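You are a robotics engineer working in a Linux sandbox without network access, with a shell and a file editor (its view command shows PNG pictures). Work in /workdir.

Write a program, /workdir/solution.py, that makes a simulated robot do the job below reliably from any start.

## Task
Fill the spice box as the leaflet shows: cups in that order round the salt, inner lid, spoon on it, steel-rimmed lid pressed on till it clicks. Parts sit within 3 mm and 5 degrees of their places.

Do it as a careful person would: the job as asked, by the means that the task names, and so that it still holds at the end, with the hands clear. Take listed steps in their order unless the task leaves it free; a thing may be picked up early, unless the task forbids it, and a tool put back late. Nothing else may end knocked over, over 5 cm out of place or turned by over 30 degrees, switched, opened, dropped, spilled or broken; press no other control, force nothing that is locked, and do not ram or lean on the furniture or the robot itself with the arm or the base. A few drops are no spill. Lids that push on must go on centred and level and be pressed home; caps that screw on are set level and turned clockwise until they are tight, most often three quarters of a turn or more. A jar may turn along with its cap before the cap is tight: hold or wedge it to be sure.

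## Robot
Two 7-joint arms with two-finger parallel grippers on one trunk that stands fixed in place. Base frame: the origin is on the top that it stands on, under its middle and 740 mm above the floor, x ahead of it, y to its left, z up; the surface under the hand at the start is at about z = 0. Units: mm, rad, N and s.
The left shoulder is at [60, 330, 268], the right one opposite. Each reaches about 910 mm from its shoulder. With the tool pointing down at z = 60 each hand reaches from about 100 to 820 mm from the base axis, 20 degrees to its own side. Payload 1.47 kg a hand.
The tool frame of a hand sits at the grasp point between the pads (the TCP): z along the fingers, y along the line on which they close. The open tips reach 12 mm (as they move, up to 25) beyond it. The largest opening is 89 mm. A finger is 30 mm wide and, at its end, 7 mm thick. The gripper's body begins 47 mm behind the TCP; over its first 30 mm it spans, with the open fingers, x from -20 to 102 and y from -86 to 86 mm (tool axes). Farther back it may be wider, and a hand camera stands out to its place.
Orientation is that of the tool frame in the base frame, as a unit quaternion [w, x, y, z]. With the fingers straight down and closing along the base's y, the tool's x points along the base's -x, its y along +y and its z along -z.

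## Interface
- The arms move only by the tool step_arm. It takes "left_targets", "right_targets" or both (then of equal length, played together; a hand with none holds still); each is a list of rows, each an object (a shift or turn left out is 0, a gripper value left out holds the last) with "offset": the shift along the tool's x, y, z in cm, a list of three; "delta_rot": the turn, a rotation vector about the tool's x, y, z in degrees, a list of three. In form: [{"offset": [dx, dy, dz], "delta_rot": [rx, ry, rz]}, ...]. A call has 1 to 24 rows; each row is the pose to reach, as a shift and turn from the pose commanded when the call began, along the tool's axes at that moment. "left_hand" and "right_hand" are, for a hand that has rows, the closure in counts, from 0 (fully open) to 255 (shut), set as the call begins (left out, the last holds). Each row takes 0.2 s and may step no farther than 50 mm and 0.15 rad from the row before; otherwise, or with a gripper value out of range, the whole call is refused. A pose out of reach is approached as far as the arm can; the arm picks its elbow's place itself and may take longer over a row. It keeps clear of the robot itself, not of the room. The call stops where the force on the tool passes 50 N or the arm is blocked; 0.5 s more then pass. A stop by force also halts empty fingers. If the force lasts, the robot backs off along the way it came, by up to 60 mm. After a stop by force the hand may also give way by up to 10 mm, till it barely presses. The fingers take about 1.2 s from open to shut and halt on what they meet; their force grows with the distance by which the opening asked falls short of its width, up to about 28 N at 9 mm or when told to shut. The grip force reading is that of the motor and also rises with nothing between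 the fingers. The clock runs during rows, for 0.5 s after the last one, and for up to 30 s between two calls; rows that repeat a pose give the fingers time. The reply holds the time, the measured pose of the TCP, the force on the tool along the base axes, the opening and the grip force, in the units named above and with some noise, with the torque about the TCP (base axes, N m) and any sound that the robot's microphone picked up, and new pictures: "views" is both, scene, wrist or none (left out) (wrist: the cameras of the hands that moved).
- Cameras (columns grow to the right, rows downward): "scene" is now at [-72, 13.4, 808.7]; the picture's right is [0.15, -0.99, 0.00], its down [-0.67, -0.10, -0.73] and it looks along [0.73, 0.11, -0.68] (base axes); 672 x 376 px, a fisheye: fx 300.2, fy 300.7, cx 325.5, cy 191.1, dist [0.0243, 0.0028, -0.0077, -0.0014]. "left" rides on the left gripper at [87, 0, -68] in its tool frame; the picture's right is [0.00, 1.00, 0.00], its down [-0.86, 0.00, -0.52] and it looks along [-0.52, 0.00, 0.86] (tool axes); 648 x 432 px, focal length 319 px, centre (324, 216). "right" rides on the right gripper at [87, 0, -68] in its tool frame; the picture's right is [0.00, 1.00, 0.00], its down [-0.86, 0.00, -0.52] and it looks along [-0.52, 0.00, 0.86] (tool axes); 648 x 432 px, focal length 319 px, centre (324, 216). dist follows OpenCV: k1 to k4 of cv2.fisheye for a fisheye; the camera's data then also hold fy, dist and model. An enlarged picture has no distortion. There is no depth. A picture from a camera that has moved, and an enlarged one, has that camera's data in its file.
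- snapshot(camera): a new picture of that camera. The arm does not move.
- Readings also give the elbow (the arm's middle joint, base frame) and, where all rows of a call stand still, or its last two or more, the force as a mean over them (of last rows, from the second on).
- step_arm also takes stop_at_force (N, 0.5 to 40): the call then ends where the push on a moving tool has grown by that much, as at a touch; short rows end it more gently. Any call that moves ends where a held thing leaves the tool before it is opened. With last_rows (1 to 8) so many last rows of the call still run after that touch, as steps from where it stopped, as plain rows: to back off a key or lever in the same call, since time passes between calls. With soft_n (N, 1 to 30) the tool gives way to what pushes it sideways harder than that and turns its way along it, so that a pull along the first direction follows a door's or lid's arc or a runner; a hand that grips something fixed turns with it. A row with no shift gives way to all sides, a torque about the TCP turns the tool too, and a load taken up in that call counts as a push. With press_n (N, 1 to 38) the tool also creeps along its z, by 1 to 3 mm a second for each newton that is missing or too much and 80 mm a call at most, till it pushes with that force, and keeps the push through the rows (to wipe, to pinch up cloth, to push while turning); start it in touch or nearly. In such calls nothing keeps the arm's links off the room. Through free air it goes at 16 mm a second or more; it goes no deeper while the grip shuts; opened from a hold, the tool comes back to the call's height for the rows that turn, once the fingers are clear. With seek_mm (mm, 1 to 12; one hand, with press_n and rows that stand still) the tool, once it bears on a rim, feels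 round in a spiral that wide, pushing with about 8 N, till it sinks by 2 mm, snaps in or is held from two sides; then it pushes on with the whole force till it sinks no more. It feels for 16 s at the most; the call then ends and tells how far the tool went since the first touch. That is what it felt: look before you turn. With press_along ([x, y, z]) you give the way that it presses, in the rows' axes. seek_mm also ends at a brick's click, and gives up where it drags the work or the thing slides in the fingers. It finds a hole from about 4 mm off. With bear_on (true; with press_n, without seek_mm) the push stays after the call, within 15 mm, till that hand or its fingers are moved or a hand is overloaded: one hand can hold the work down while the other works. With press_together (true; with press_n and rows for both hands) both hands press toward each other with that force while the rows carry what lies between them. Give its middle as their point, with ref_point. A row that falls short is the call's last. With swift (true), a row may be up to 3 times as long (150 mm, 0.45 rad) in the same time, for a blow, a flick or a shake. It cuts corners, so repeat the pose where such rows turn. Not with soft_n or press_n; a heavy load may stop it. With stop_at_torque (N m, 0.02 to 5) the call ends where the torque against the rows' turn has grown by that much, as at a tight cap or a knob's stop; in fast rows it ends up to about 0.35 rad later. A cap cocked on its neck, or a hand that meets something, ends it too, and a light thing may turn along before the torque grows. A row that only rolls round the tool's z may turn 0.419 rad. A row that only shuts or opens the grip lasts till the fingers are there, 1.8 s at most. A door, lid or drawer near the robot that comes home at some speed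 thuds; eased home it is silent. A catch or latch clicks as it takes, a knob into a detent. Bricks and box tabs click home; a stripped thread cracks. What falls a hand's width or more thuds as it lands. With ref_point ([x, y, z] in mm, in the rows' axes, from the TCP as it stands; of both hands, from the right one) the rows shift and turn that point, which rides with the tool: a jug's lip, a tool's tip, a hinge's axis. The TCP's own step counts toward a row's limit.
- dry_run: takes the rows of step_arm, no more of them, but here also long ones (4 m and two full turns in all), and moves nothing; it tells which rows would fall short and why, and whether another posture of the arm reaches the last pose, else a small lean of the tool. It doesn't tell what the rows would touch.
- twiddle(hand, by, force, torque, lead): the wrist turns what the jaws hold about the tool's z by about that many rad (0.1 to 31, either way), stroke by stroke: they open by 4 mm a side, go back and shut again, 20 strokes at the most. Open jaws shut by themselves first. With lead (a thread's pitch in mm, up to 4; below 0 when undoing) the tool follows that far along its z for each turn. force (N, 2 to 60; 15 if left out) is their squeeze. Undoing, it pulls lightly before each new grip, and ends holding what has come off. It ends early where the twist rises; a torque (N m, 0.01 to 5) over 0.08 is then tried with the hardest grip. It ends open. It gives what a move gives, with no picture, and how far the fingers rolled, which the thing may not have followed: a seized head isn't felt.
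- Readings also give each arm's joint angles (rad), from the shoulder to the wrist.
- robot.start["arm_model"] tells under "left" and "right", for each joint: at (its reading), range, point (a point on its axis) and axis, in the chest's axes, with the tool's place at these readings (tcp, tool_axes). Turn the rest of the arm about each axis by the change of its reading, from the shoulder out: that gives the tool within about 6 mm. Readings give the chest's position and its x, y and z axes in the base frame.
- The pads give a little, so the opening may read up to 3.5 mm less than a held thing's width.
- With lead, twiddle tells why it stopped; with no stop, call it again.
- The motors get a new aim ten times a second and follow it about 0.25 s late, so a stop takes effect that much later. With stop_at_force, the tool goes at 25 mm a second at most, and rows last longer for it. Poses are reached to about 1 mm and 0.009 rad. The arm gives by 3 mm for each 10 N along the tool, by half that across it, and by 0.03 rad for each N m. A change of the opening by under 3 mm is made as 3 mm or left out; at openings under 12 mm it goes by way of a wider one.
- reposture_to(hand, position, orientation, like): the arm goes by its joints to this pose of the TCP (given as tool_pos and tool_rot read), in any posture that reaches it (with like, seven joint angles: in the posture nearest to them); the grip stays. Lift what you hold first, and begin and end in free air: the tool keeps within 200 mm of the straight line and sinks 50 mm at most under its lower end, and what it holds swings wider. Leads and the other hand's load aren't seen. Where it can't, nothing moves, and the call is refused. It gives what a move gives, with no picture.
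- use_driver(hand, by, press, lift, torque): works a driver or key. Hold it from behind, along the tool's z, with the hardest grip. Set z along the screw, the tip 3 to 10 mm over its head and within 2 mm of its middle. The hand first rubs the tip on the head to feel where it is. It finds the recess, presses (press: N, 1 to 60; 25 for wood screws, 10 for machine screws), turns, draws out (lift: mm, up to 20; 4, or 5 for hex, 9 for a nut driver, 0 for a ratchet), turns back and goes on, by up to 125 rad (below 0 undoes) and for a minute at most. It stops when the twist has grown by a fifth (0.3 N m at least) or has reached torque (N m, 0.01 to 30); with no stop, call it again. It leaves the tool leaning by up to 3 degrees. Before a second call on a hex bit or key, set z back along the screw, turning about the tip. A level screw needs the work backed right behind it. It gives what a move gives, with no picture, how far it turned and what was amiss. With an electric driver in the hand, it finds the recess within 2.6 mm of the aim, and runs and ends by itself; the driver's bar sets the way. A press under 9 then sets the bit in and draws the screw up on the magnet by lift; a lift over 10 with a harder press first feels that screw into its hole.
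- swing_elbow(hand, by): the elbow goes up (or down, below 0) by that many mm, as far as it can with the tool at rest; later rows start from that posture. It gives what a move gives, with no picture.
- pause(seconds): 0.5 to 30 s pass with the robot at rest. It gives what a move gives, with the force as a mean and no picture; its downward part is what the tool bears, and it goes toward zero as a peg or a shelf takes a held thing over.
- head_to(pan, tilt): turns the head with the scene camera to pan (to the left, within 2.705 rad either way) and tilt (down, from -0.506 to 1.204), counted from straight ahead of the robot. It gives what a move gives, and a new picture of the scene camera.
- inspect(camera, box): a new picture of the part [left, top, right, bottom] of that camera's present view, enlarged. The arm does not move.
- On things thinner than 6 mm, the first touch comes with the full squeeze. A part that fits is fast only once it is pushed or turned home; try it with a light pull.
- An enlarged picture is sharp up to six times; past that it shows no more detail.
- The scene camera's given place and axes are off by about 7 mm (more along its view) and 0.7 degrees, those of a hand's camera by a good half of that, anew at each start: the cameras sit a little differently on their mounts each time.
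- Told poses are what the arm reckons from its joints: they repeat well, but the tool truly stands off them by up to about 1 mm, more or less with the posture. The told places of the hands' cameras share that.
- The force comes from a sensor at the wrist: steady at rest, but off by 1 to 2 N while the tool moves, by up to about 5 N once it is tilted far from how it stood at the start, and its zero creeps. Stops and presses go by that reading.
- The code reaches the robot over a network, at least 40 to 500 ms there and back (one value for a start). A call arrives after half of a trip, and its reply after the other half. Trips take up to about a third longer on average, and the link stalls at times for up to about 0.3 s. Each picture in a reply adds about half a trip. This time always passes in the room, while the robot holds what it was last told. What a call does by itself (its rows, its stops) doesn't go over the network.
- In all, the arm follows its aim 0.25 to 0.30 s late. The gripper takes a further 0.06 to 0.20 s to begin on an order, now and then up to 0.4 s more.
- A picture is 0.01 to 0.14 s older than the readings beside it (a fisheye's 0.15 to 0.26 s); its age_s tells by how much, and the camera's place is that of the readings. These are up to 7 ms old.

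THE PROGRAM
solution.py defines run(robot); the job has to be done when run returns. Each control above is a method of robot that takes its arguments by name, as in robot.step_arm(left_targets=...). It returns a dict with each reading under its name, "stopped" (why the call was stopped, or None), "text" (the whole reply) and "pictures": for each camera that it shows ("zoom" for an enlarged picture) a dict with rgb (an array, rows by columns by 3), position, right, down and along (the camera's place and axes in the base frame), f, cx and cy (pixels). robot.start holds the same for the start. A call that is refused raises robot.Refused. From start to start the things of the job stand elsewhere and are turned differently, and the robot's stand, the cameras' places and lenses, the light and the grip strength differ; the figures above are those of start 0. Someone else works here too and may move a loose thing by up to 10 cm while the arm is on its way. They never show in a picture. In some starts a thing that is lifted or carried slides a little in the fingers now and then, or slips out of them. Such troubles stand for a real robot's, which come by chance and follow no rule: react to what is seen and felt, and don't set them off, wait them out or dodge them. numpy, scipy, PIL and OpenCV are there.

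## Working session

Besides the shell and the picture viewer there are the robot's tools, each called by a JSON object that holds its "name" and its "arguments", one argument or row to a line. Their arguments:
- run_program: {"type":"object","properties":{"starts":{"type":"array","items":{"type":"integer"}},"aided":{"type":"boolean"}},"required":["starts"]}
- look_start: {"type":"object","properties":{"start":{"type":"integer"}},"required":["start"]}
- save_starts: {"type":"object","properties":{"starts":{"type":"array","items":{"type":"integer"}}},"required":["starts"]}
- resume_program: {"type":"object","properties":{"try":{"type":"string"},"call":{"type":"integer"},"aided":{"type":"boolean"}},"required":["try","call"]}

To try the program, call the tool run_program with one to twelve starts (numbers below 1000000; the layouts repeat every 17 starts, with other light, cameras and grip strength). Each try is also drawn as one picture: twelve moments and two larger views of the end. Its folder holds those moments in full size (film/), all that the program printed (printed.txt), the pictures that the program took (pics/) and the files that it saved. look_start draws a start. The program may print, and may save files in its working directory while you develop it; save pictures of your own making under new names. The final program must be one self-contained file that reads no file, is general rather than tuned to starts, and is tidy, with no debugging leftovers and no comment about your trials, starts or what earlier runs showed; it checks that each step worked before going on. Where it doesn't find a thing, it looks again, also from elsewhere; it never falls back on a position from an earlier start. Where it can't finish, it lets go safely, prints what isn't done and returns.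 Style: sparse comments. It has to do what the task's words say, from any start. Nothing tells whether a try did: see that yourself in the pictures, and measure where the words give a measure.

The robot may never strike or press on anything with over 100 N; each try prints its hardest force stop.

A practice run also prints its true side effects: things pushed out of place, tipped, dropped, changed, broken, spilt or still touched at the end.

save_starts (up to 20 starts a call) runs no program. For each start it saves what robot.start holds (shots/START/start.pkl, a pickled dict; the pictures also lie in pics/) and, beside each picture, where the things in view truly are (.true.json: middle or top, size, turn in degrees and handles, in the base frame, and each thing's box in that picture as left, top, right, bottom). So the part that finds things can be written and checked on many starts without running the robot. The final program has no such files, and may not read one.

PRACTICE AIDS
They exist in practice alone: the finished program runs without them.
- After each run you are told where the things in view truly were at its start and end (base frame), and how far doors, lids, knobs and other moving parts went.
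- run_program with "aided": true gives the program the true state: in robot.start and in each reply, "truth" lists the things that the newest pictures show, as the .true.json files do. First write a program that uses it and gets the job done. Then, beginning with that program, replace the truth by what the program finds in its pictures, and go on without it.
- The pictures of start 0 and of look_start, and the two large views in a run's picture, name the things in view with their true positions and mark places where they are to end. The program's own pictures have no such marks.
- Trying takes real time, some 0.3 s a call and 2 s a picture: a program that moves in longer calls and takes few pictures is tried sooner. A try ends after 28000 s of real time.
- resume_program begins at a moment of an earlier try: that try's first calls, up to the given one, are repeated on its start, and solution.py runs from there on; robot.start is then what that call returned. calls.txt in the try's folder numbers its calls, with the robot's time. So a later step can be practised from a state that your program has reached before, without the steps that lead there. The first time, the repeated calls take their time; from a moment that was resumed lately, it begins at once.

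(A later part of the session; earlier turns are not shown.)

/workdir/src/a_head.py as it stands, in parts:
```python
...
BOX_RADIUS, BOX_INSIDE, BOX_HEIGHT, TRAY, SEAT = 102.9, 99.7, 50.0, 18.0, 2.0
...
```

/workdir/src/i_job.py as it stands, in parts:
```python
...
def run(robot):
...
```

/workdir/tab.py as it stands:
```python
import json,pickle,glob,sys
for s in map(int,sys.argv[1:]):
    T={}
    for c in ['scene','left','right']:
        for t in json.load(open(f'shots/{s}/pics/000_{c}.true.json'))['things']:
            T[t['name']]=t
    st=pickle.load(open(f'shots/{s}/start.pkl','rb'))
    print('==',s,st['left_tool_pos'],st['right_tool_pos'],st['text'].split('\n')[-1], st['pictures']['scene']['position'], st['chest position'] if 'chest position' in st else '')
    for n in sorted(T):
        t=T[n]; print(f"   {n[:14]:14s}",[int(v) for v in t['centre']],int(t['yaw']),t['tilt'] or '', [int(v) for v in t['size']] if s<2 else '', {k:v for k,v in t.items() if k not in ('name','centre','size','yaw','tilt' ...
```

{"name": "run_program", "arguments": {
  "starts": [0,1,2]
}}

```text
start 0: the program ran to its end; ended at 386 s after 666 calls; force stops 0; side effects: none; picture: runs/013_start0/film.png
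truly, at the start (base frame, mm): round spice box middle [340.0, -50.0, 37.0], turned -90.0 degrees; turmeric cup middle [215.0, -207.0, 29.0], turned 28.0 degrees; mustard seed cup middle [156.0, -17.0, 17.0], turned -114.0 degrees; chilli powder cup middle [184.0, 297.0, 23.0], turned -128.0 degrees; urad dal cup middle [179.0, -331.0, 17.0], turned 117.0 degrees; cumin seed cup middle [500.0, 0.0, 29.0], turned -90.0 degrees; red lentil cup middle [237.0, 146.0, 29.0], turned 2.0 degrees; cardamom cup middle [495.0, -65.0, 29.0], turned -103.0 degrees; coriander seed cup middle [286.0, -295.0, 29.0], turned 171.0 degrees; salt cup middle [301.0, 358.0, 29.0], turned 158.0 degrees; flat inner lid middle [420.0, 195.0, 22.0], turned -90.0 degrees; brass spice spoon middle [308.0, -428.0, 26.0], turned -90.0 degrees; deep window lid middle [485.0, -332.0, 36.0], turned 22.0 degrees; spice box leaflet middle [646.0, 161.0, 133.0], turned -90.0 degrees; blue work board middle [370.0, -50.0, 10.0], turned -90.0 degrees
truly, at the end (base frame, mm): round spice box middle [340.0, -50.0, 37.0], turned -90.0 degrees; turmeric cup middle [215.0, -207.0, 29.0], turned 28.0 degrees; mustard seed cup middle [156.0, -17.0, 17.0], turned -114.0 degrees; chilli powder cup middle [184.0, 297.0, 23.0], turned -128.0 degrees; urad dal cup middle [179.0, -331.0, 17.0], turned 117.0 degrees; cumin seed cup middle [500.0, 0.0, 29.0], turned -90.0 degrees; red lentil cup middle [237.0, 146.0, 29.0], turned 2.0 degrees; cardamom cup middle [495.0, -65.0, 29.0], turned -103.0 degrees; coriander seed cup middle [286.0, -295.0, 29.0], turned 171.0 degrees; salt cup middle [340.0, -49.0, 33.0], turned 84.0 degrees; flat inner lid middle [420.0, 195.0, 22.0], turned -90.0 degrees; brass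 spice spoon middle [308.0, -428.0, 26.0], turned -90.0 degrees; deep window lid middle [485.0, -332.0, 36.0], turned 22.0 degrees
 [1.4 0.8 0.  1.1 0.  1.3 1.9]
   refused left [ 182. -330.  160.] [1.4 0.8 0.  1.1 0.  1.3 1.9] it found no way there; nothing moved
   refused left [ 182. -330.  160.] [1.4 0.8 0.  1.1 0.  1.3 1.9] it found no way there; nothing moved
   refused left [ 182. -330.  160.] [1.4 0.8 0.  1.1 0.  1.3 1.9] it found no way there; nothing moved
 plan urad dal False left 1.4 side 15 lean 0 [1.4 0.8 0.  1.1 0.  1.3 1.6]
   refused left [ 182. -330.  160.] [1.4 0.8 0.  1.1 0.  1.3 1.6] it found no way there; nothing moved
   refused left [ 182. -330.  160.] [1.4 0.8 0.  1.1 0.  1.3 1.6] it found no way there; nothing moved
   refused left [ 182. -330.  160.] [1.4 0.8 0.  1.1 0.  1.3 1.6] it found no way there; nothing moved
 plan urad dal False left 1.4 side 45 lean 0 [1.4 0.8 0.  1.1 0.  1.3 2.2]
   refused left [ 182. -330.  160.] [1.4 0.8 0.  1.1 0.  1.3 2.2] it found no way there; nothing moved
   refused left [ 182. -330.  160.] [1.4 0.8 0.  1.1 0.  1.3 2.2] it found no way there; nothing moved
   refused left [ 182. -330.  160.] [1.4 0.8 0.  1.1 0.  1.3 2.2] it found no way there; nothing moved
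 plan urad dal False left 1.4 side -45 lean 0 [1.4 0.8 0.  1.1 0.  1.3 0.6]
   refused left [ 182. -330.  160.] [1.4 0.8 0.  1.1 0.  1.3 0.6] it found no way there; nothing moved
   refused left [ 182. -330.  160.] [1.4 0.8 0.  1.1 0.  1.3 0.6] it found no way there; nothing moved
   refused left [ 182. -330.  160.] [1.4 0.8 0.  1.1 0.  1.3 0.6] it found no way there; nothing moved
 plan urad dal False left 1.4 side -30 lean 0 [1.4 0.8 0.  1.1 0.  1.3 0.9]
   refused left [ 182. -330.  160.] [1.4 0.8 0.  1.1 0.  1.3 0.9] it found no way there; nothing moved
   refused left [ 182. -330.  160.] [1.4 0.8 0.  1.1 0.  1.3 0.9] it found no way there; nothing moved
   refused left [ 182. -330.  160.] [1.4 0.8 0.  1.1 0.  1.3 0.9] it found no way there; nothing moved
 plan urad dal False left 1.4 side -15 lean 0 [1.4 0.8 0.  1.1 0.  1.3 1.1]
   refused left [ 182. -330.  160.] [1.4 0.8 0.  1.1 0.  1.3 1.1] it found no way there; nothing moved
   refused left [ 182. -330.  160.] [1.4 0.8 0.  1.1 0.  1.3 1.1] it found no way there; nothing moved
   refused left [ 182. -330.  160.] [1.4 0.8 0.  1.1 0.  1.3 1.1] it found no way there; nothing moved
Trying again: no way to take the urad dal
Stopped, because the urad dal could not be placed. Not done: urad dal, chilli powder, mustard seed, turmeric, coriander seed, cardamom, red lentil, cumin seed, inner lid, spoon, steel-rimmed lid

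start 1: the program ran to its end; ended at 596 s after 755 calls; force stops 0; side effects: none; picture: runs/013_start1/film.png
truly, at the start (base frame, mm): round spice box middle [340.0, -150.0, 37.0], turned -90.0 degrees; turmeric cup middle [217.0, -576.0, 29.0], turned -70.0 degrees; mustard seed cup middle [215.0, 215.0, 29.0], turned 87.0 degrees; chilli powder cup middle [254.0, 79.0, 29.0], turned -96.0 degrees; cumin seed cup middle [484.0, -52.0, 29.0], turned 168.0 degrees; red lentil cup middle [172.0, 15.0, 17.0], turned -103.0 degrees; cardamom cup middle [509.0, -192.0, 29.0], turned 73.0 degrees; coriander seed cup middle [152.0, -238.0, 17.0], turned -83.0 degrees; salt cup middle [233.0, 294.0, 25.0], turned 171.0 degrees; flat inner lid middle [420.0, 95.0, 22.0], turned -90.0 degrees; brass spice spoon middle [308.0, -528.0, 26.0], turned -90.0 degrees; deep window lid middle [480.0, -381.0, 36.0], turned 90.0 degrees; spice box leaflet middle [645.0, 50.0, 133.0], turned -90.0 degrees; blue work board middle [370.0, -150.0, 10.0], turned -90.0 degrees
truly, at the end (base frame, mm): round spice box middle [340.0, -150.0, 37.0], turned -90.0 degrees; turmeric cup middle [407.0, -149.0, 33.0], turned 20.0 degrees; mustard seed cup middle [388.0, -103.0, 33.0], turned 48.0 degrees; chilli powder cup middle [339.0, -83.0, 33.0], turned -91.0 degrees; urad dal cup middle [293.0, -103.0, 33.0], turned 170.0 degrees; cumin seed cup middle [484.0, -52.0, 29.0], turned 168.0 degrees; red lentil cup middle [172.0, 15.0, 17.0], turned -103.0 degrees; cardamom cup middle [509.0, -192.0, 29.0], turned 73.0 degrees; coriander seed cup middle [152.0, -238.0, 17.0], turned -83.0 degrees; salt cup middle [341.0, -149.0, 33.0], turned 61.0 degrees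; flat inner lid middle [420.0, 95.0, 22.0], turned -90.0 degrees; brass spice spoon middle [308.0, -528.0, 26.0], turned -90.0 degrees; deep window lid middle [480.0, -381.0, 36.0], turned 90.0 degrees
d left [ 147. -241.  160.] [ 1.4  0.4  0.   1.7 -0.   1.   1.4] it found no way there; nothing moved
   refused left [ 147. -241.  160.] [ 1.4  0.4  0.   1.7 -0.   1.   1.4] it found no way there; nothing moved
 plan coriander seed False left 1.3 side 30 lean 0 [ 1.4  0.4  0.   1.7 -0.   1.   1.9]
   refused left [ 147. -241.  160.] [ 1.4  0.4  0.   1.7 -0.   1.   1.9] it found no way there; nothing moved
   refused left [ 147. -241.  160.] [ 1.4  0.4  0.   1.7 -0.   1.   1.9] it found no way there; nothing moved
   refused left [ 147. -241.  160.] [ 1.4  0.4  0.   1.7 -0.   1.   1.9] it found no way there; nothing moved
 plan coriander seed False left 1.3 side 15 lean 0 [ 1.4  0.4  0.   1.7 -0.   1.   1.7]
   refused left [ 147. -241.  160.] [ 1.4  0.4  0.   1.7 -0.   1.   1.7] it found no way there; nothing moved
   refused left [ 147. -241.  160.] [ 1.4  0.4  0.   1.7 -0.   1.   1.7] it found no way there; nothing moved
   refused left [ 147. -241.  160.] [ 1.4  0.4  0.   1.7 -0.   1.   1.7] it found no way there; nothing moved
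 plan coriander seed False left 1.3 side 0 lean 0 [ 1.4  0.4  0.   1.7 -0.   1.   1.4]
   refused left [ 147. -241.  160.] [ 1.4  0.4  0.   1.7 -0.   1.   1.4] it found no way there; nothing moved
   refused left [ 147. -241.  160.] [ 1.4  0.4  0.   1.7 -0.   1.   1.4] it found no way there; nothing moved
   refused left [ 147. -241.  160.] [ 1.4  0.4  0.   1.7 -0.   1.   1.4] it found no way there; nothing moved
 plan coriander seed False left 1.3 side 60 lean 0 [ 1.4  0.4  0.   1.7 -0.   1.   2.5]
   refused left [ 147. -241.  160.] [ 1.4  0.4  0.   1.7 -0.   1.   2.5] it found no way there; nothing moved
   refused left [ 147. -241.  160.] [ 1.4  0.4  0.   1.7 -0.   1.   2.5] it found no way there; nothing moved
   refused left [ 147. -241.  160.] [ 1.4  0.4  0.   1.7 -0.   1.   2.5] it found no way there; nothing moved
 plan coriander seed False left 1.3 side 45 lean 0 [ 1.4  0.4  0.   1.7 -0.   1.   2.2]
   refused left [ 147. -241.  160.] [ 1.4  0.4  0.   1.7 -0.   1.   2.2] it found no way there; nothing moved
   refused left [ 147. -241.  160.] [ 1.4  0.4  0.   1.7 -0.   1.   2.2] it found no way there; nothing moved
   refused left [ 147. -241.  160.] [ 1.4  0.4  0.   1.7 -0.   1.   2.2] it found no way there; nothing moved
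Trying again: no way to take the coriander seed
Stopped, because the coriander seed could not be placed. Not done: coriander seed, cardamom, red lentil, cumin seed, inner lid, spoon, steel-rimmed lid

start 2: the program ran to its end; ended at 698 s after 741 calls; force stops 0; side effects: none; picture: runs/013_start2/film.png
truly, at the start (base frame, mm): round spice box middle [340.0, -50.0, 37.0], turned -90.0 degrees; turmeric cup middle [174.0, -294.0, 17.0], turned 2.0 degrees; mustard seed cup middle [174.0, 172.0, 17.0], turned 60.0 degrees; chilli powder cup middle [181.0, 40.0, 22.0], turned 101.0 degrees; urad dal cup middle [166.0, -415.0, 17.0], turned 98.0 degrees; cumin seed cup middle [489.0, 14.0, 29.0], turned 14.0 degrees; red lentil cup middle [272.0, 277.0, 29.0], turned 138.0 degrees; cardamom cup middle [559.0, -147.0, 22.0], turned -172.0 degrees; coriander seed cup middle [185.0, -102.0, 23.0], turned 37.0 degrees; salt cup middle [217.0, 378.0, 29.0], turned -173.0 degrees; flat inner lid middle [420.0, 195.0, 22.0], turned -90.0 degrees; brass spice spoon middle [308.0, -428.0, 26.0], turned -90.0 degrees; deep window lid middle [425.0, -295.0, 36.0], turned -90.0 degrees; spice box leaflet middle [645.0, 150.0, 133.0], turned -90.0 degrees; blue work board middle [370.0, -50.0, 10.0], turned -90.0 degrees
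truly, at the end (base frame, mm): round spice box middle [340.0, -50.0, 37.0], turned -90.0 degrees; turmeric cup middle [174.0, -294.0, 17.0], turned 2.0 degrees; mustard seed cup middle [388.0, -3.0, 33.0], turned 33.0 degrees; chilli powder cup middle [340.0, 16.0, 33.0], turned 163.0 degrees; urad dal cup middle [294.0, -3.0, 33.0], turned -97.0 degrees; cumin seed cup middle [489.0, 14.0, 29.0], turned 14.0 degrees; red lentil cup middle [272.0, 277.0, 29.0], turned 138.0 degrees; cardamom cup middle [559.0, -147.0, 22.0], turned -172.0 degrees; coriander seed cup middle [185.0, -102.0, 23.0], turned 37.0 degrees; salt cup middle [340.0, -50.0, 33.0], turned 131.0 degrees; flat inner lid middle [420.0, 195.0, 22.0], turned -90.0 degrees; brass spice spoon middle [308.0, -428.0, 26.0], turned -90.0 degrees; deep window lid middle [425.0, -295.0, 36.0], turned -90.0 degrees
an turmeric False left 1.3 side -15 lean 0 [1.4 0.6 0.  1.4 0.  1.2 1.1]
   refused left [ 178. -293.  160.] [1.4 0.6 0.  1.4 0.  1.2 1.1] it found no way there; nothing moved
   refused left [ 178. -293.  160.] [1.4 0.6 0.  1.4 0.  1.2 1.1] it found no way there; nothing moved
   refused left [ 178. -293.  160.] [1.4 0.6 0.  1.4 0.  1.2 1.1] it found no way there; nothing moved
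 plan turmeric False left 1.3 side 60 lean 0 [1.4 0.6 0.  1.4 0.  1.2 2.4]
   refused left [ 178. -293.  160.] [1.4 0.6 0.  1.4 0.  1.2 2.4] it found no way there; nothing moved
   refused left [ 178. -293.  160.] [1.4 0.6 0.  1.4 0.  1.2 2.4] it found no way there; nothing moved
   refused left [ 178. -293.  160.] [1.4 0.6 0.  1.4 0.  1.2 2.4] it found no way there; nothing moved
 plan turmeric False left 1.4 side 30 lean 0 [1.4 0.6 0.  1.4 0.  1.2 1.9]
   refused left [ 178. -293.  160.] [1.4 0.6 0.  1.4 0.  1.2 1.9] it found no way there; nothing moved
   refused left [ 178. -293.  160.] [1.4 0.6 0.  1.4 0.  1.2 1.9] it found no way there; nothing moved
   refused left [ 178. -293.  160.] [1.4 0.6 0.  1.4 0.  1.2 1.9] it found no way there; nothing moved
 plan turmeric False left 1.4 side 15 lean 0 [1.4 0.6 0.  1.4 0.  1.2 1.6]
   refused left [ 178. -293.  160.] [1.4 0.6 0.  1.4 0.  1.2 1.6] it found no way there; nothing moved
   refused left [ 178. -293.  160.] [1.4 0.6 0.  1.4 0.  1.2 1.6] it found no way there; nothing moved
   refused left [ 178. -293.  160.] [1.4 0.6 0.  1.4 0.  1.2 1.6] it found no way there; nothing moved
 plan turmeric False left 1.4 side 0 lean 0 [1.4 0.6 0.  1.4 0.  1.2 1.4]
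   refused left [ 178. -293.  160.] [1.4 0.6 0.  1.4 0.  1.2 1.4] it found no way there; nothing moved
   refused left [ 178. -293.  160.] [1.4 0.6 0.  1.4 0.  1.2 1.4] it found no way there; nothing moved
   refused left [ 178. -293.  160.] [1.4 0.6 0.  1.4 0.  1.2 1.4] it found no way there; nothing moved
 plan turmeric False left 1.4 side -15 lean 0 [1.4 0.6 0.  1.4 0.  1.2 1.1]
   refused left [ 178. -293.  160.] [1.4 0.6 0.  1.4 0.  1.2 1.1] it found no way there; nothing moved
   refused left [ 178. -293.  160.] [1.4 0.6 0.  1.4 0.  1.2 1.1] it found no way there; nothing moved
   refused left [ 178. -293.  160.] [1.4 0.6 0.  1.4 0.  1.2 1.1] it found no way there; nothing moved
Trying again: no way to take the turmeric
Stopped, because the turmeric could not be placed. Not done: turmeric, coriander seed, cardamom, red lentil, cumin seed, inner lid, spoon, steel-rimmed lid
```

```bash
cd /workdir && cat > pl.sh <<'E'
#!/bin/bash
# compact log of a run
awk '{k=$0; if(k==prev){next} prev=k; print}' runs/$1/printed.txt | cut -c1-150
E
chmod +x pl.sh; ./pl.sh 013_start1 | grep -v "^   spot" | head -120; echo; ./pl.sh 013_start1 | grep "^   spot" | wc -l
```

```text
leaflet 0.79 [542.  48.   5.] 0
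calibrate right 0.78 [ 3.4003e+02 -1.5063e+02  1.2000e+01  6.0000e-02] [ 3.96 -1.81 -6.19  0.05  0.13  0.02]
calibrate left 0.74 [ 3.3976e+02 -1.4901e+02  1.2000e+01  6.0000e-02] [ 0.08  4.14 -6.45  0.15  0.13  0.11]
inner lid 0.8539125638299665 [419.  96.  14.]
spoon 0.90625 [ 305. -531.   10.]
steel-rimmed lid 1.0 [ 481. -381.    6.]
   red lentil [174.  13.  11.] 0 [ 1. 75.] 1.0
   coriander seed [ 147. -241.   11.] 0 [0. 9.] 0.0
   cumin seed [485. -52.  24.] 0 [ 0. 12.] 0.0
   salt [232. 297.  20.] 22 [ 1. 84.] 1.0
   chilli powder [255.  77.  23.] 0 [  1. 111.] 1.0
   urad dal [ 161. -407.   12.] 0 [ 0. 23.] 0.0
   turmeric [ 221. -572.   25.] 0 [  0. 215.] 0.0
   cardamom [ 504. -195.   25.] 0 [ 0. 63.] 0.0
   mustard seed [215. 212.  21.] 0 [ 1. 29.] 1.0
   red lentil [174.  13.  11.] 0 [ 1. 75.] 1.0
   coriander seed [ 147. -241.   11.] 0 [0. 9.] 0.0
   cumin seed [485. -52.  24.] 0 [ 0. 12.] 0.0
   salt [232. 297.  20.] 22 [ 1. 84.] 1.0
   chilli powder [255.  77.  23.] 0 [  1. 111.] 1.0
   urad dal [ 161. -407.   12.] 0 [ 0. 23.] 0.0
   turmeric [ 221. -572.   25.] 0 [  0. 215.] 0.0
   cardamom [ 504. -195.   25.] 0 [ 0. 63.] 0.0
   mustard seed [215. 212.  21.] 0 [ 1. 29.] 1.0
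 plan salt True left 2.9 side -13 lean 23 [-0.2 -0.7 -0.2  2.8  0.2  1.3 -0.6]
   see salt [234.  294.1  25.8] 21.8 0.87
      colour [ 0.01  0.04  5.5  -4.39] [ 1. 83.]
   near [233.9 294.   25.6] 21.9 0.82
   grip 53.9 [-0.3  0.1 -0.3]
   in hand [ 1.1  0.3 -0.1] 1.5 0.68
   box 0.93 [ 3.3954e+02 -1.4965e+02  1.2220e+01  2.0000e-02]
   down 2.3 0.0 True [-1.  -0.5] [-0.1, -0.1, 0.9]
   see salt [ 340.7 -147.9   32. ] 0.1 0.7
      colour [-0.01  0.03  5.29 -4.37] [ 0. 77.]
DONE salt 114.2 [1.2 1.8 0.8]
 plan urad dal True right 3.6 side -30 lean 24 [-0.6 -0.6  0.   2.7 -0.   1.4 -0.1]
   see urad dal [ 159.6 -411.6   19.2] 0.1 0.91
      colour [ 0.07  0.16  5.14 -3.02] [ 0. 24.]
   near [ 157.9 -410.6   17.1] 0.3 0.8
   grip 42.0 [ 0.1 -0.4 -0.1]
   in hand [ 0.3 -0.6 -0.3] 0.1 0.85
   box 0.87 [ 3.4019e+02 -1.5092e+02  1.1670e+01  1.0000e-01]
   down 2.5 0.0 True [-0.3  0.6] [-0.9, 0.3, 0.6]
   see urad dal [ 292.2 -103.2   33.6] 0.1 0.67
      colour [ 0.08  0.17  5.1  -3.07] [ 0. 22.]
DONE urad dal 147.4 [-0.1  0.1  2.9]
 plan chilli powder True left 4.2 side 90 lean 0 [ 0.9 -0.4 -0.   2.7  0.   0.9  2.5]
   see chilli powder [253.8  80.7  29.9] 0.1 0.89
      colour [ 0.89  0.11  4.16 -4.19] [  1. 111.]
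   near [253.9  80.8  30.1] 0.2 0.88
   grip 42.9 [-0.   0.4 -0.5]
   in hand [-0.4  0.8 -0. ] 0.9 0.84
   box 0.86 [ 3.4001e+02 -1.4970e+02  1.2250e+01  1.2000e-01]
   down 0.2 10.6 False [-0.3 -0.7] [0.0, 0.2, 0.0]
   see chilli powder [338.9 -82.6  32.1] 0.0 0.77
      colour [ 0.89  0.11  3.85 -4.23] [  0. 116.]
DONE chilli powder 178.8 [-1.  -0.5  0.8]
 plan mustard seed True right 4.6 side 90 lean 0 [ 1.3  0.4 -0.   1.8  0.   1.  -0.3]
   see mustard seed [215.7 215.4  29.8] 0.1 0.86
      colour [ 0.09  0.03  3.78 -3.83] [ 1. 36.]
   near [215.5 215.2  29. ] 0.3 0.87
   grip 42.0 [-0.2 -0.4  0.2]
   in hand [ 0.6 -0.4  0.3] 1.3 0.79
   box 0.72 [ 3.4006e+02 -1.5081e+02  1.2400e+01  3.4000e-01]
   down -0.7 10.8 False [-0.1  0.1] [-0.4, -0.2, 0.4]
   see mustard seed [ 388.5 -103.5   31.5] 0.1 0.81
      colour [ 0.09  0.03  3.51 -3.87] [ 2. 45.]
DONE mustard seed 212.5 [ 1.  -0.7  0.1]
 plan turmeric True right 4.4 side -90 lean 0 [-1.  -0.5  0.   2.7 -0.   0.9  0.6]
   see turmeric [ 217.1 -577.5   30.4] 0.1 0.91
      colour [ 0.33  1.12  4.75 -4.15] [  0. 204.]
   near [ 217.1 -577.2   29.5] 0.2 0.93
   grip 43.5 [-0.3 -0.5 -0.3]
   in hand [-0.3 -0.4  0.9] 0.7 0.82
   box 0.71 [ 3.4004e+02 -1.5038e+02  1.2520e+01  1.3000e-01]
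   down 0.2 9.6 False [0.7 0.4] [0.0, -0.2, 0.2]
   see turmeric [ 407.  -149.7   31.6] 0.1 0.83
      colour [ 0.34  1.13  4.64 -4.11] [  1. 205.]
DONE turmeric 241.8 [-0.5  0.5  0.1]
 plan coriander seed True left 4.9 side 0 lean 0 [ 1.4  0.4  0.   1.7 -0.   1.   1.4]
   refused left [ 147. -241.  160.] [ 1.4  0.4  0.   1.7 -0.   1.   1.4] it found no way there; nothing moved
 plan coriander seed True left 4.9 side 15 lean 0 [ 1.4  0.4  0.   1.7 -0.   1.   1.7]
   refused left [ 147. -241.  160.] [ 1.4  0.4  0.   1.7 -0.   1.   1.7] it found no way there; nothing moved
 plan coriander seed True left 5.0 side 30 lean 0 [ 1.4  0.4  0.   1.7 -0.   1.   1.9]
   refused left [ 147. -241.  160.] [ 1.4  0.4  0.   1.7 -0.   1.   1.9] it found no way there; nothing moved
 plan coriander seed True left 5.0 side 45 lean 0 [ 1.4  0.4  0.   1.7 -0.   1.   2.2]
   refused left [ 147. -241.  160.] [ 1.4  0.4  0.   1.7 -0.   1.   2.2] it found no way there; nothing moved
 plan coriander seed True left 5.1 side 60 lean 0 [ 1.4  0.4  0.   1.7 -0.   1.   2.5]
   refused left [ 147. -241.  160.] [ 1.4  0.4  0.   1.7 -0.   1.   2.5] it found no way there; nothing moved
 plan coriander seed True left 5.2 side 0 lean 0 [ 1.4  0.4  0.   1.7 -0.   1.   1.4]
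   refused left [ 147. -241.  160.] [ 1.4  0.4  0.   1.7 -0.   1.   1.4] it found no way there; nothing moved
 plan coriander seed True left 5.3 side 15 lean 0 [ 1.4  0.4  0.   1.7 -0.   1.   1.7]
   refused left [ 147. -241.  160.] [ 1.4  0.4  0.   1.7 -0.   1.   1.7] it found no way there; nothing moved
 plan coriander seed True left 5.3 side 30 lean 0 [ 1.4  0.4  0.   1.7 -0.   1.   1.9]
   refused left [ 147. -241.  160.] [ 1.4  0.4  0.   1.7 -0.   1.   1.9] it found no way there; nothing moved
 plan coriander seed True left 5.4 side 45 lean 0 [ 1.4  0.4  0.   1.7 -0.   1.   2.2]
   refused left [ 147. -241.  160.] [ 1.4  0.4  0.   1.7 -0.   1.   2.2] it found no way there; nothing moved
 plan coriander seed True left 5.4 side 75 lean 0 [ 1.4  0.4  0.   1.7 -0.   1.   2.7]
   refused left [ 147. -241.  160.] [ 1.4  0.4  0.   1.7 -0.   1.   2.7] it found no way there; nothing moved
 plan coriander seed False left 1.2 side 60 lean 0 [ 1.4  0.4  0.   1.7 -0.   1.   2.5]
   refused left [ 147. -241.  160.] [ 1.4  0.4  0.   1.7 -0.   1.   2.5] it found no way there; nothing moved
 plan coriander seed False left 1.2 side 45 lean 0 [ 1.4  0.4  0.   1.7 -0.   1.   2.2]
   refused left [ 147. -241.  160.] [ 1.4  0.4  0.   1.7 -0.   1.   2.2] it found no way there; nothing moved
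 plan coriander seed False left 1.2 side 30 lean 0 [ 1.4  0.4  0.   1.7 -0.   1.   1.9]
   refused left [ 147. -241.  160.] [ 1.4  0.4  0.   1.7 -0.   1.   1.9] it found no way there; nothing moved
 plan coriander seed False left 1.2 side 15 lean 0 [ 1.4  0.4  0.   1.7 -0.   1.   1.7]
   refused left [ 147. -241.  160.] [ 1.4  0.4  0.   1.7 -0.   1.   1.7] it found no way there; nothing moved
 plan coriander seed False left 1.2 side 0 lean 0 [ 1.4  0.4  0.   1.7 -0.   1.   1.4]
   refused left [ 147. -241.  160.] [ 1.4  0.4  0.   1.7 -0.   1.   1.4] it found no way there; nothing moved
 plan coriander seed False left 1.3 side 30 lean 0 [ 1.4  0.4  0.   1.7 -0.   1.   1.9]
   refused left [ 147. -241.  160.] [ 1.4  0.4  0.   1.7 -0.   1.   1.9] it found no way there; nothing moved
 plan coriander seed False left 1.3 side 15 lean 0 [ 1.4  0.4  0.   1.7 -0.   1.   1.7]
   refused left [ 147. -241.  160.] [ 1.4  0.4  0.   1.7 -0.   1.   1.7] it found no way there; nothing moved
 plan coriander seed False left 1.3 side 0 lean 0 [ 1.4  0.4  0.   1.7 -0.   1.   1.4]
   refused left [ 147. -241.  160.] [ 1.4  0.4  0.   1.7 -0.   1.   1.4] it found no way there; nothing moved
 plan coriander seed False left 1.3 side 60 lean 0 [ 1.4  0.4  0.   1.7 -0.   1.   2.5]
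   refused left [ 147. -241.  160.] [ 1.4  0.4  0.   1.7 -0.   1.   2.5] it found no way there; nothing moved
 plan coriander seed False left 1.3 side 45 lean 0 [ 1.4  0.4  0.   1.7 -0.   1.   2.2]
   refused left [ 147. -241.  160.] [ 1.4  0.4  0.   1.7 -0.   1.   2.2] it found no way there; nothing moved
Trying again: no way to take the coriander seed

14
```

View /workdir/runs/013_start1/film.png

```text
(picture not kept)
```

```bash
cd /workdir
./pl.sh 013_start0 | grep -v "^   spot" | sed -n 1,45p; ./pl.sh 013_start2 | grep -v "^   spot" | sed -n 24,80p
```

```text
leaflet 0.79 [542. 160.   5.] 0
calibrate right 0.75 [ 3.4027e+02 -4.9510e+01  1.2000e+01  2.8000e-01] [-0.27  3.33 -2.08  0.09 -0.21  0.31]
calibrate left 0.81 [ 3.4003e+02 -4.9410e+01  1.2000e+01 -1.0000e-02] [-0.6  -1.4  -3.62 -0.08 -0.26 -0.05]
inner lid 0.8373711699064377 [419. 195.  15.]
spoon 0.8305288461538461 [ 309. -432.   11.]
steel-rimmed lid 1.0 [ 487. -331.    6.]
   chilli powder [181. 297.  20.] 26 [  1. 114.] 1.0
   cardamom [492. -66.  25.] 1 [ 2. 73.] 2.0
   mustard seed [153. -15.  18.] 0 [ 1. 47.] 1.0
   red lentil [233. 146.  26.] 0 [ 1. 71.] 1.0
   salt [298. 358.  27.] 0 [ 0. 76.] 0.0
   cumin seed [496.   2.  29.] 0 [ 1. 15.] 1.0
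   urad dal [ 182. -331.   13.] 0 [ 2. 12.] 2.0
   turmeric [ 216. -205.   22.] 0 [  3. 239.] 3.0
   coriander seed [ 289. -293.   25.] 1 [ 2. 15.] 2.0
   chilli powder [181. 297.  20.] 26 [  1. 114.] 1.0
   cardamom [492. -66.  25.] 1 [ 2. 73.] 2.0
   mustard seed [153. -15.  18.] 0 [ 1. 47.] 1.0
   red lentil [233. 146.  26.] 0 [ 1. 71.] 1.0
   salt [298. 358.  27.] 0 [ 0. 76.] 0.0
   cumin seed [496.   2.  29.] 0 [ 1. 15.] 1.0
   urad dal [ 182. -331.   13.] 0 [ 2. 12.] 2.0
   turmeric [ 216. -205.   22.] 0 [  3. 239.] 3.0
   coriander seed [ 289. -293.   25.] 1 [ 2. 15.] 2.0
 plan salt True left 1.6 side -15 lean 0 [-0.1 -0.8  0.   2.9 -0.   1.  -0.4]
   see salt [301.4 358.3  29.5] 0.1 0.9
      colour [-0.01  0.02  5.21 -4.3 ] [ 0. 74.]
   near [301.3 358.3  29.6] 0.2 0.79
   grip 54.8 [ 0.3 -0.3  0.2]
   in hand [ 2.  -0.  -1.6] 2.0 0.66
   box 0.89 [ 3.3982e+02 -4.9280e+01  1.2160e+01  1.0000e-02]
   down 3.9 0.0 True [ 0.4 -1. ] [0.1, -1.4, 0.3]
   see salt [340.3 -47.9  31.9] 0.0 0.72
      colour [-0.02  0.01  5.21 -4.32] [ 1. 75.]
DONE salt 105.3 [0.4 1.4 0.8]
 plan urad dal True left 2.6 side -45 lean 0 [1.4 0.8 0.  1.1 0.  1.3 0.6]
   refused left [ 182. -330.  160.] [1.4 0.8 0.  1.1 0.  1.3 0.6] it found no way there; nothing moved
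 plan urad dal True left 2.6 side -30 lean 0 [1.4 0.8 0.  1.1 0.  1.3 0.9]
   refused left [ 182. -330.  160.] [1.4 0.8 0.  1.1 0.  1.3 0.9] it found no way there; nothing moved
 plan urad dal True left 2.7 side -15 lean 0 [1.4 0.8 0.  1.1 0.  1.3 1.1]
   refused left [ 182. -330.  160.] [1.4 0.8 0.  1.1 0.  1.3 1.1] it found no way there; nothing moved
 plan urad dal True left 2.7 side 0 lean 0 [1.4 0.8 0.  1.1 0.  1.3 1.4]
   refused left [ 182. -330.  160.] [1.4 0.8 0.  1.1 0.  1.3 1.4] it found no way there; nothing moved
 plan urad dal True left 2.8 side 15 lean 0 [1.4 0.8 0.  1.1 0.  1.3 1.6]
   refused left [ 182. -330.  160.] [1.4 0.8 0.  1.1 0.  1.3 1.6] it found no way there; nothing moved
   red lentil [274. 272.  27.] 0 [  2. 101.] 2.0
 plan salt True right 2.7 side 60 lean 12 [ 1.4  0.7 -0.   1.2 -0.1  1.   0.4]
   refused right [201. 362. 160.] [ 1.4  0.7 -0.   1.2 -0.1  1.   0.4] it found no way there; nothing moved
 plan salt True right 2.8 side 90 lean 12 [ 1.3  0.7  0.   1.2  0.1  1.  -0.3]
 plan salt True right 2.8 side 105 lean 12 [ 1.3  0.8  0.   1.2  0.1  1.  -0.6]
   see salt [216.8 378.6  29.1] 0.0 0.91
      colour [ 0.04  0.07  5.31 -4.34] [ 1. 76.]
   near [216.8 378.8  29.4] 0.1 0.85
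   grip 55.1 [ 0.4  0.4 -0.2]
   in hand [-1.  -0.3 -0. ] 0.8 0.87
   box 0.91 [ 3.4003e+02 -4.9520e+01  1.2440e+01 -6.0000e-02]
   down 2.3 0.0 True [-0.1  0.6] [0.5, -0.3, 0.0]
   see salt [339.7 -49.7  32.2] 0.0 0.81
      colour [ 0.01  0.05  5.19 -4.32] [ 0. 73.]
DONE salt 140.5 [-0.3 -0.2  0.8]
 plan urad dal True right 3.5 side -30 lean 24 [-0.6 -0.6  0.   2.7 -0.   1.4 -0.1]
   see urad dal [ 167.4 -416.8   18. ] 0.1 0.9
      colour [ 0.07  0.19  5.16 -3.06] [ 0. 22.]
   near [ 167.  -416.5   17.5] 0.2 0.9
   grip 43.5 [-0.4 -0.3 -0.4]
   in hand [ 1.  -0.9 -0.2] 0.2 0.77
   box 0.85 [ 3.3979e+02 -4.8980e+01  1.1970e+01 -3.0000e-02]
   down 2.3 0.0 True [ 0.1 -0.1] [0.2, -0.4, 0.5]
   see urad dal [ 2.916e+02 -2.000e-01  3.420e+01] 0.1 0.72
      colour [ 0.07  0.19  4.84 -2.97] [ 1. 17.]
DONE urad dal 176.2 [-0.5  1.1  3.2]
 plan chilli powder True right 7.0 side 27 lean 14 [ 1.3 -0.1  0.1  2.4 -0.3  1.   1.1]
   see chilli powder [180.5  40.8  22. ] 22.2 0.9
      colour [ 0.86  0.09  3.76 -4.28] [  1. 118.]
   near [180.8  41.4  23.7] 22.9 0.94
   grip 41.5 [ 0.1  0.6 -0.5]
   in hand [-0.2  0.1  0.6] 0.5 0.94
   box 0.77 [ 3.4001e+02 -4.9800e+01  1.2140e+01 -1.0000e-02]
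   down -0.2 12.8 False [-0.1 -0.2] [0.3, -0.7, -0.5]
   see chilli powder [339.5  17.4  32.7] 0.1 0.86
      colour [ 0.92  0.14  3.74 -4.16] [  1. 111.]
DONE chilli powder 207.8 [-0.6 -0.3  1.5]
 plan mustard seed True right 4.6 side 75 lean 0 [ 1.3  0.2 -0.   2.  -0.   0.9  0. ]
   see mustard seed [173.5 173.5  16.7] 0.0 0.85
      colour [ 0.08  0.04  3.74 -3.79] [ 1. 34.]
   near [173.8 173.9  17.8] 0.1 0.84
   grip 43.5 [ 0.6  0.1 -0. ]
   in hand [-2.4 -0.6  0.9] 1.1 0.84
   box 0.71 [339.97 -49.66  12.27  -0.  ]
   down -0.4 10.0 False [0.3 0. ] [0.2, -0.7, -0.8]
   see mustard seed [387.9  -3.2  31.8] 0.0 0.82
      colour [ 0.08  0.04  3.75 -3.91] [ 1. 37.]
DONE mustard seed 238.2 [ 0.2 -1.3  0.5]
 plan turmeric True left 4.9 side -15 lean 0 [1.4 0.6 0.  1.4 0.  1.2 1.1]
   refused left [ 178. -293.  160.] [1.4 0.6 0.  1.4 0.  1.2 1.1] it found no way there; nothing moved
 plan turmeric True left 4.9 side 0 lean 0 [1.4 0.6 0.  1.4 0.  1.2 1.4]
   refused left [ 178. -293.  160.] [1.4 0.6 0.  1.4 0.  1.2 1.4] it found no way there; nothing moved
 plan turmeric True left 4.9 side 15 lean 0 [1.4 0.6 0.  1.4 0.  1.2 1.6]
   refused left [ 178. -293.  160.] [1.4 0.6 0.  1.4 0.  1.2 1.6] it found no way there; nothing moved
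 plan turmeric True left 5.0 side 30 lean 0 [1.4 0.6 0.  1.4 0.  1.2 1.9]
   refused left [ 178. -293.  160.] [1.4 0.6 0.  1.4 0.  1.2 1.9] it found no way there; nothing moved
 plan turmeric True left 5.0 side 45 lean 0 [1.4 0.6 0.  1.4 0.  1.2 2.2]
```

```bash
cd /workdir && python3 tab.py 16 13 15 0 | cut -c1-200 | head -70; cat runs/013_start1/calls.txt | sed -n 1,70p | cut -c1-120
```

```text
== 16 [372.8, 120.1, 320.7] [355.3, -164.3, 348.4] head pan, tilt: [0.278, 1.201] [-103.3   16.1  774.6] [0.0, 0.1, 268.1]
   blue work boar [370, -50, 10] -90   
   brass spice sp [308, -428, 26] -90   
   cardamom cup   [509, -134, 29] 93   
   chilli powder  [166, -205, 17] 21   
   coriander seed [213, -301, 29] 64   
   cumin seed cup [500, 0, 29] -90   
   deep window li [482, -354, 36] 127   
   flat inner lid [420, 195, 22] -90   
   mustard seed c [162, 376, 20] 80 84  
   red lentil cup [299, 398, 22] -15 24  
   round spice bo [340, -50, 37] -90   
   salt cup       [165, 207, 17] -169   
   spice box leaf [645, 150, 133] -90   
   turmeric cup   [247, -411, 29] -100   
   urad dal cup   [223, -518, 20] 174 83  
== 13 [382.4, 260.3, 321.5] [665.3, -330.0, 216.3] head pan, tilt: [-0.077, 1.201] [-101.3   -4.5  774.6] [0.0, -0.0, 267.9]
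   blue work boar [370, -50, 10] -90   
   cardamom cup   [532, -157, 29] 159   
   chilli powder  [171, 179, 17] -46   
   coriander seed [168, -118, 17] -171   
   cumin seed cup [500, 0, 29] -90   
   deep window li [495, -348, 36] 174   
   flat inner lid [420, 195, 22] -90   
   mustard seed c [180, 20, 22] 163 23  
   red lentil cup [277, 181, 29] 145   
   round spice bo [340, -50, 37] -90   
   salt cup       [221, 372, 29] 87   
   spice box leaf [645, 150, 133] -90   
   turmeric cup   [207, -241, 29] -62   
   urad dal cup   [170, -329, 17] 114   
== 15 [354.8, 297.3, 364.1] [387.5, -62.5, 337.1] head pan, tilt: [-0.374, 1.082] [-96.5 -25.  782.1] [-0.1, 0.1, 268.0]
   blue work boar [370, 50, 10] -90   
   brass spice sp [308, -328, 26] -90   
   cardamom cup   [559, -38, 22] 94 23  
   chilli powder  [181, 3, 17] 169   
   coriander seed [186, -362, 23] -78 32  
   cumin seed cup [494, 132, 29] 119   
   deep window li [506, -223, 36] 52   
   flat inner lid [420, 295, 22] -90   
   mustard seed c [156, 248, 17] -20   
   red lentil cup [147, 106, 17] -19   
   round spice bo [340, 50, 37] -90   
   salt cup       [316, 450, 29] -69   
   spice box leaf [647, 247, 133] -89   
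   turmeric cup   [173, -248, 17] 176   
   urad dal cup   [147, -81, 17] -93   
== 0 [394.4, 241.6, 268.9] [491.3, -79.5, 363.3] head pan, tilt: [0.152, 0.745] [-72.   13.4 808.7] [0.0, -0.0, 268.0]
   blue work boar [370, -50, 10] -90  [860, 340, 20] 
   brass spice sp [308, -428, 26] -90  [82, 24, 11] 
   cardamom cup   [495, -65, 29] -103  [44, 42, 34] 
   chilli powder  [184, 297, 23] -128 27 [44, 42, 34] 
   coriander seed [286, -295, 29] 171  [44, 42, 34] 
   cumin seed cup [500, 0, 29] -90  [44, 42, 34] 
   deep window li [485, -332, 36] 22  [214, 214, 48] 
   flat inner lid [420, 195, 22] -90  [197, 197, 21] 
   mustard seed c [156, -17, 17] -114  [44, 42, 34] 
   red lentil cup [237, 146, 29] 2  [44, 42, 34] 
   round spice bo [340, -50, 37] -90  [212, 212, 50] 
   salt cup       [301, 358, 29] 158  [56, 54, 34] 
   spice box leaf [646, 161, 133] -90  [420, 193, 265] 
   turmeric cup   [215, -207, 29] 28  [44, 42, 34] 
   urad dal cup   [179, -331, 17] 117  [44, 42, 34] 
1 0.9 s step_arm
2 5.0 s reposture_to
3 7.1 s reposture_to
4 7.3 s snapshot
5 7.9 s inspect
6 9.1 s inspect
7 10.3 s inspect
8 11.5 s inspect
9 12.6 s inspect
10 13.8 s inspect
11 21.8 s reposture_to
12 22.1 s snapshot
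13 22.6 s inspect
14 23.8 s inspect
15 24.9 s inspect
16 31.0 s reposture_to
17 34.0 s reposture_to
18 34.3 s snapshot
19 34.8 s inspect
20 35.9 s inspect
21 42.4 s reposture_to
22 42.6 s snapshot
23 43.2 s inspect
24 44.3 s inspect
25 45.4 s inspect
26 48.1 s reposture_to
27 48.4 s snapshot
28 52.0 s reposture_to
29 52.2 s snapshot
30 53.4 s step_arm
31 56.7 s reposture_to
32 57.0 s snapshot
33 59.3 s reposture_to
34 59.5 s snapshot
35 64.9 s reposture_to
36 68.5 s reposture_to
37 68.8 s snapshot
38 72.3 s reposture_to
39 72.5 s snapshot
40 73.7 s step_arm
41 77.0 s reposture_to
42 77.3 s snapshot
43 79.6 s reposture_to
44 79.8 s snapshot
45 88.9 s reposture_to
46 89.2 s dry_run
47 89.4 s snapshot
48 89.8 s inspect
49 91.6 s step_arm
50 91.8 s snapshot
51 92.2 s inspect
52 93.9 s step_arm
53 96.1 s step_arm
54 98.2 s step_arm
55 99.6 s step_arm
56 104.8 s step_arm
57 105.1 s snapshot
58 106.6 s step_arm
59 107.6 s step_arm
60 110.1 s step_arm
61 111.5 s step_arm
62 112.5 s step_arm
63 114.2 s step_arm
64 114.4 s snapshot
65 114.8 s inspect
66 118.6 s reposture_to
67 119.9 s reposture_to
68 120.2 s dry_run
69 120.5 s snapshot
70 120.8 s inspect
```

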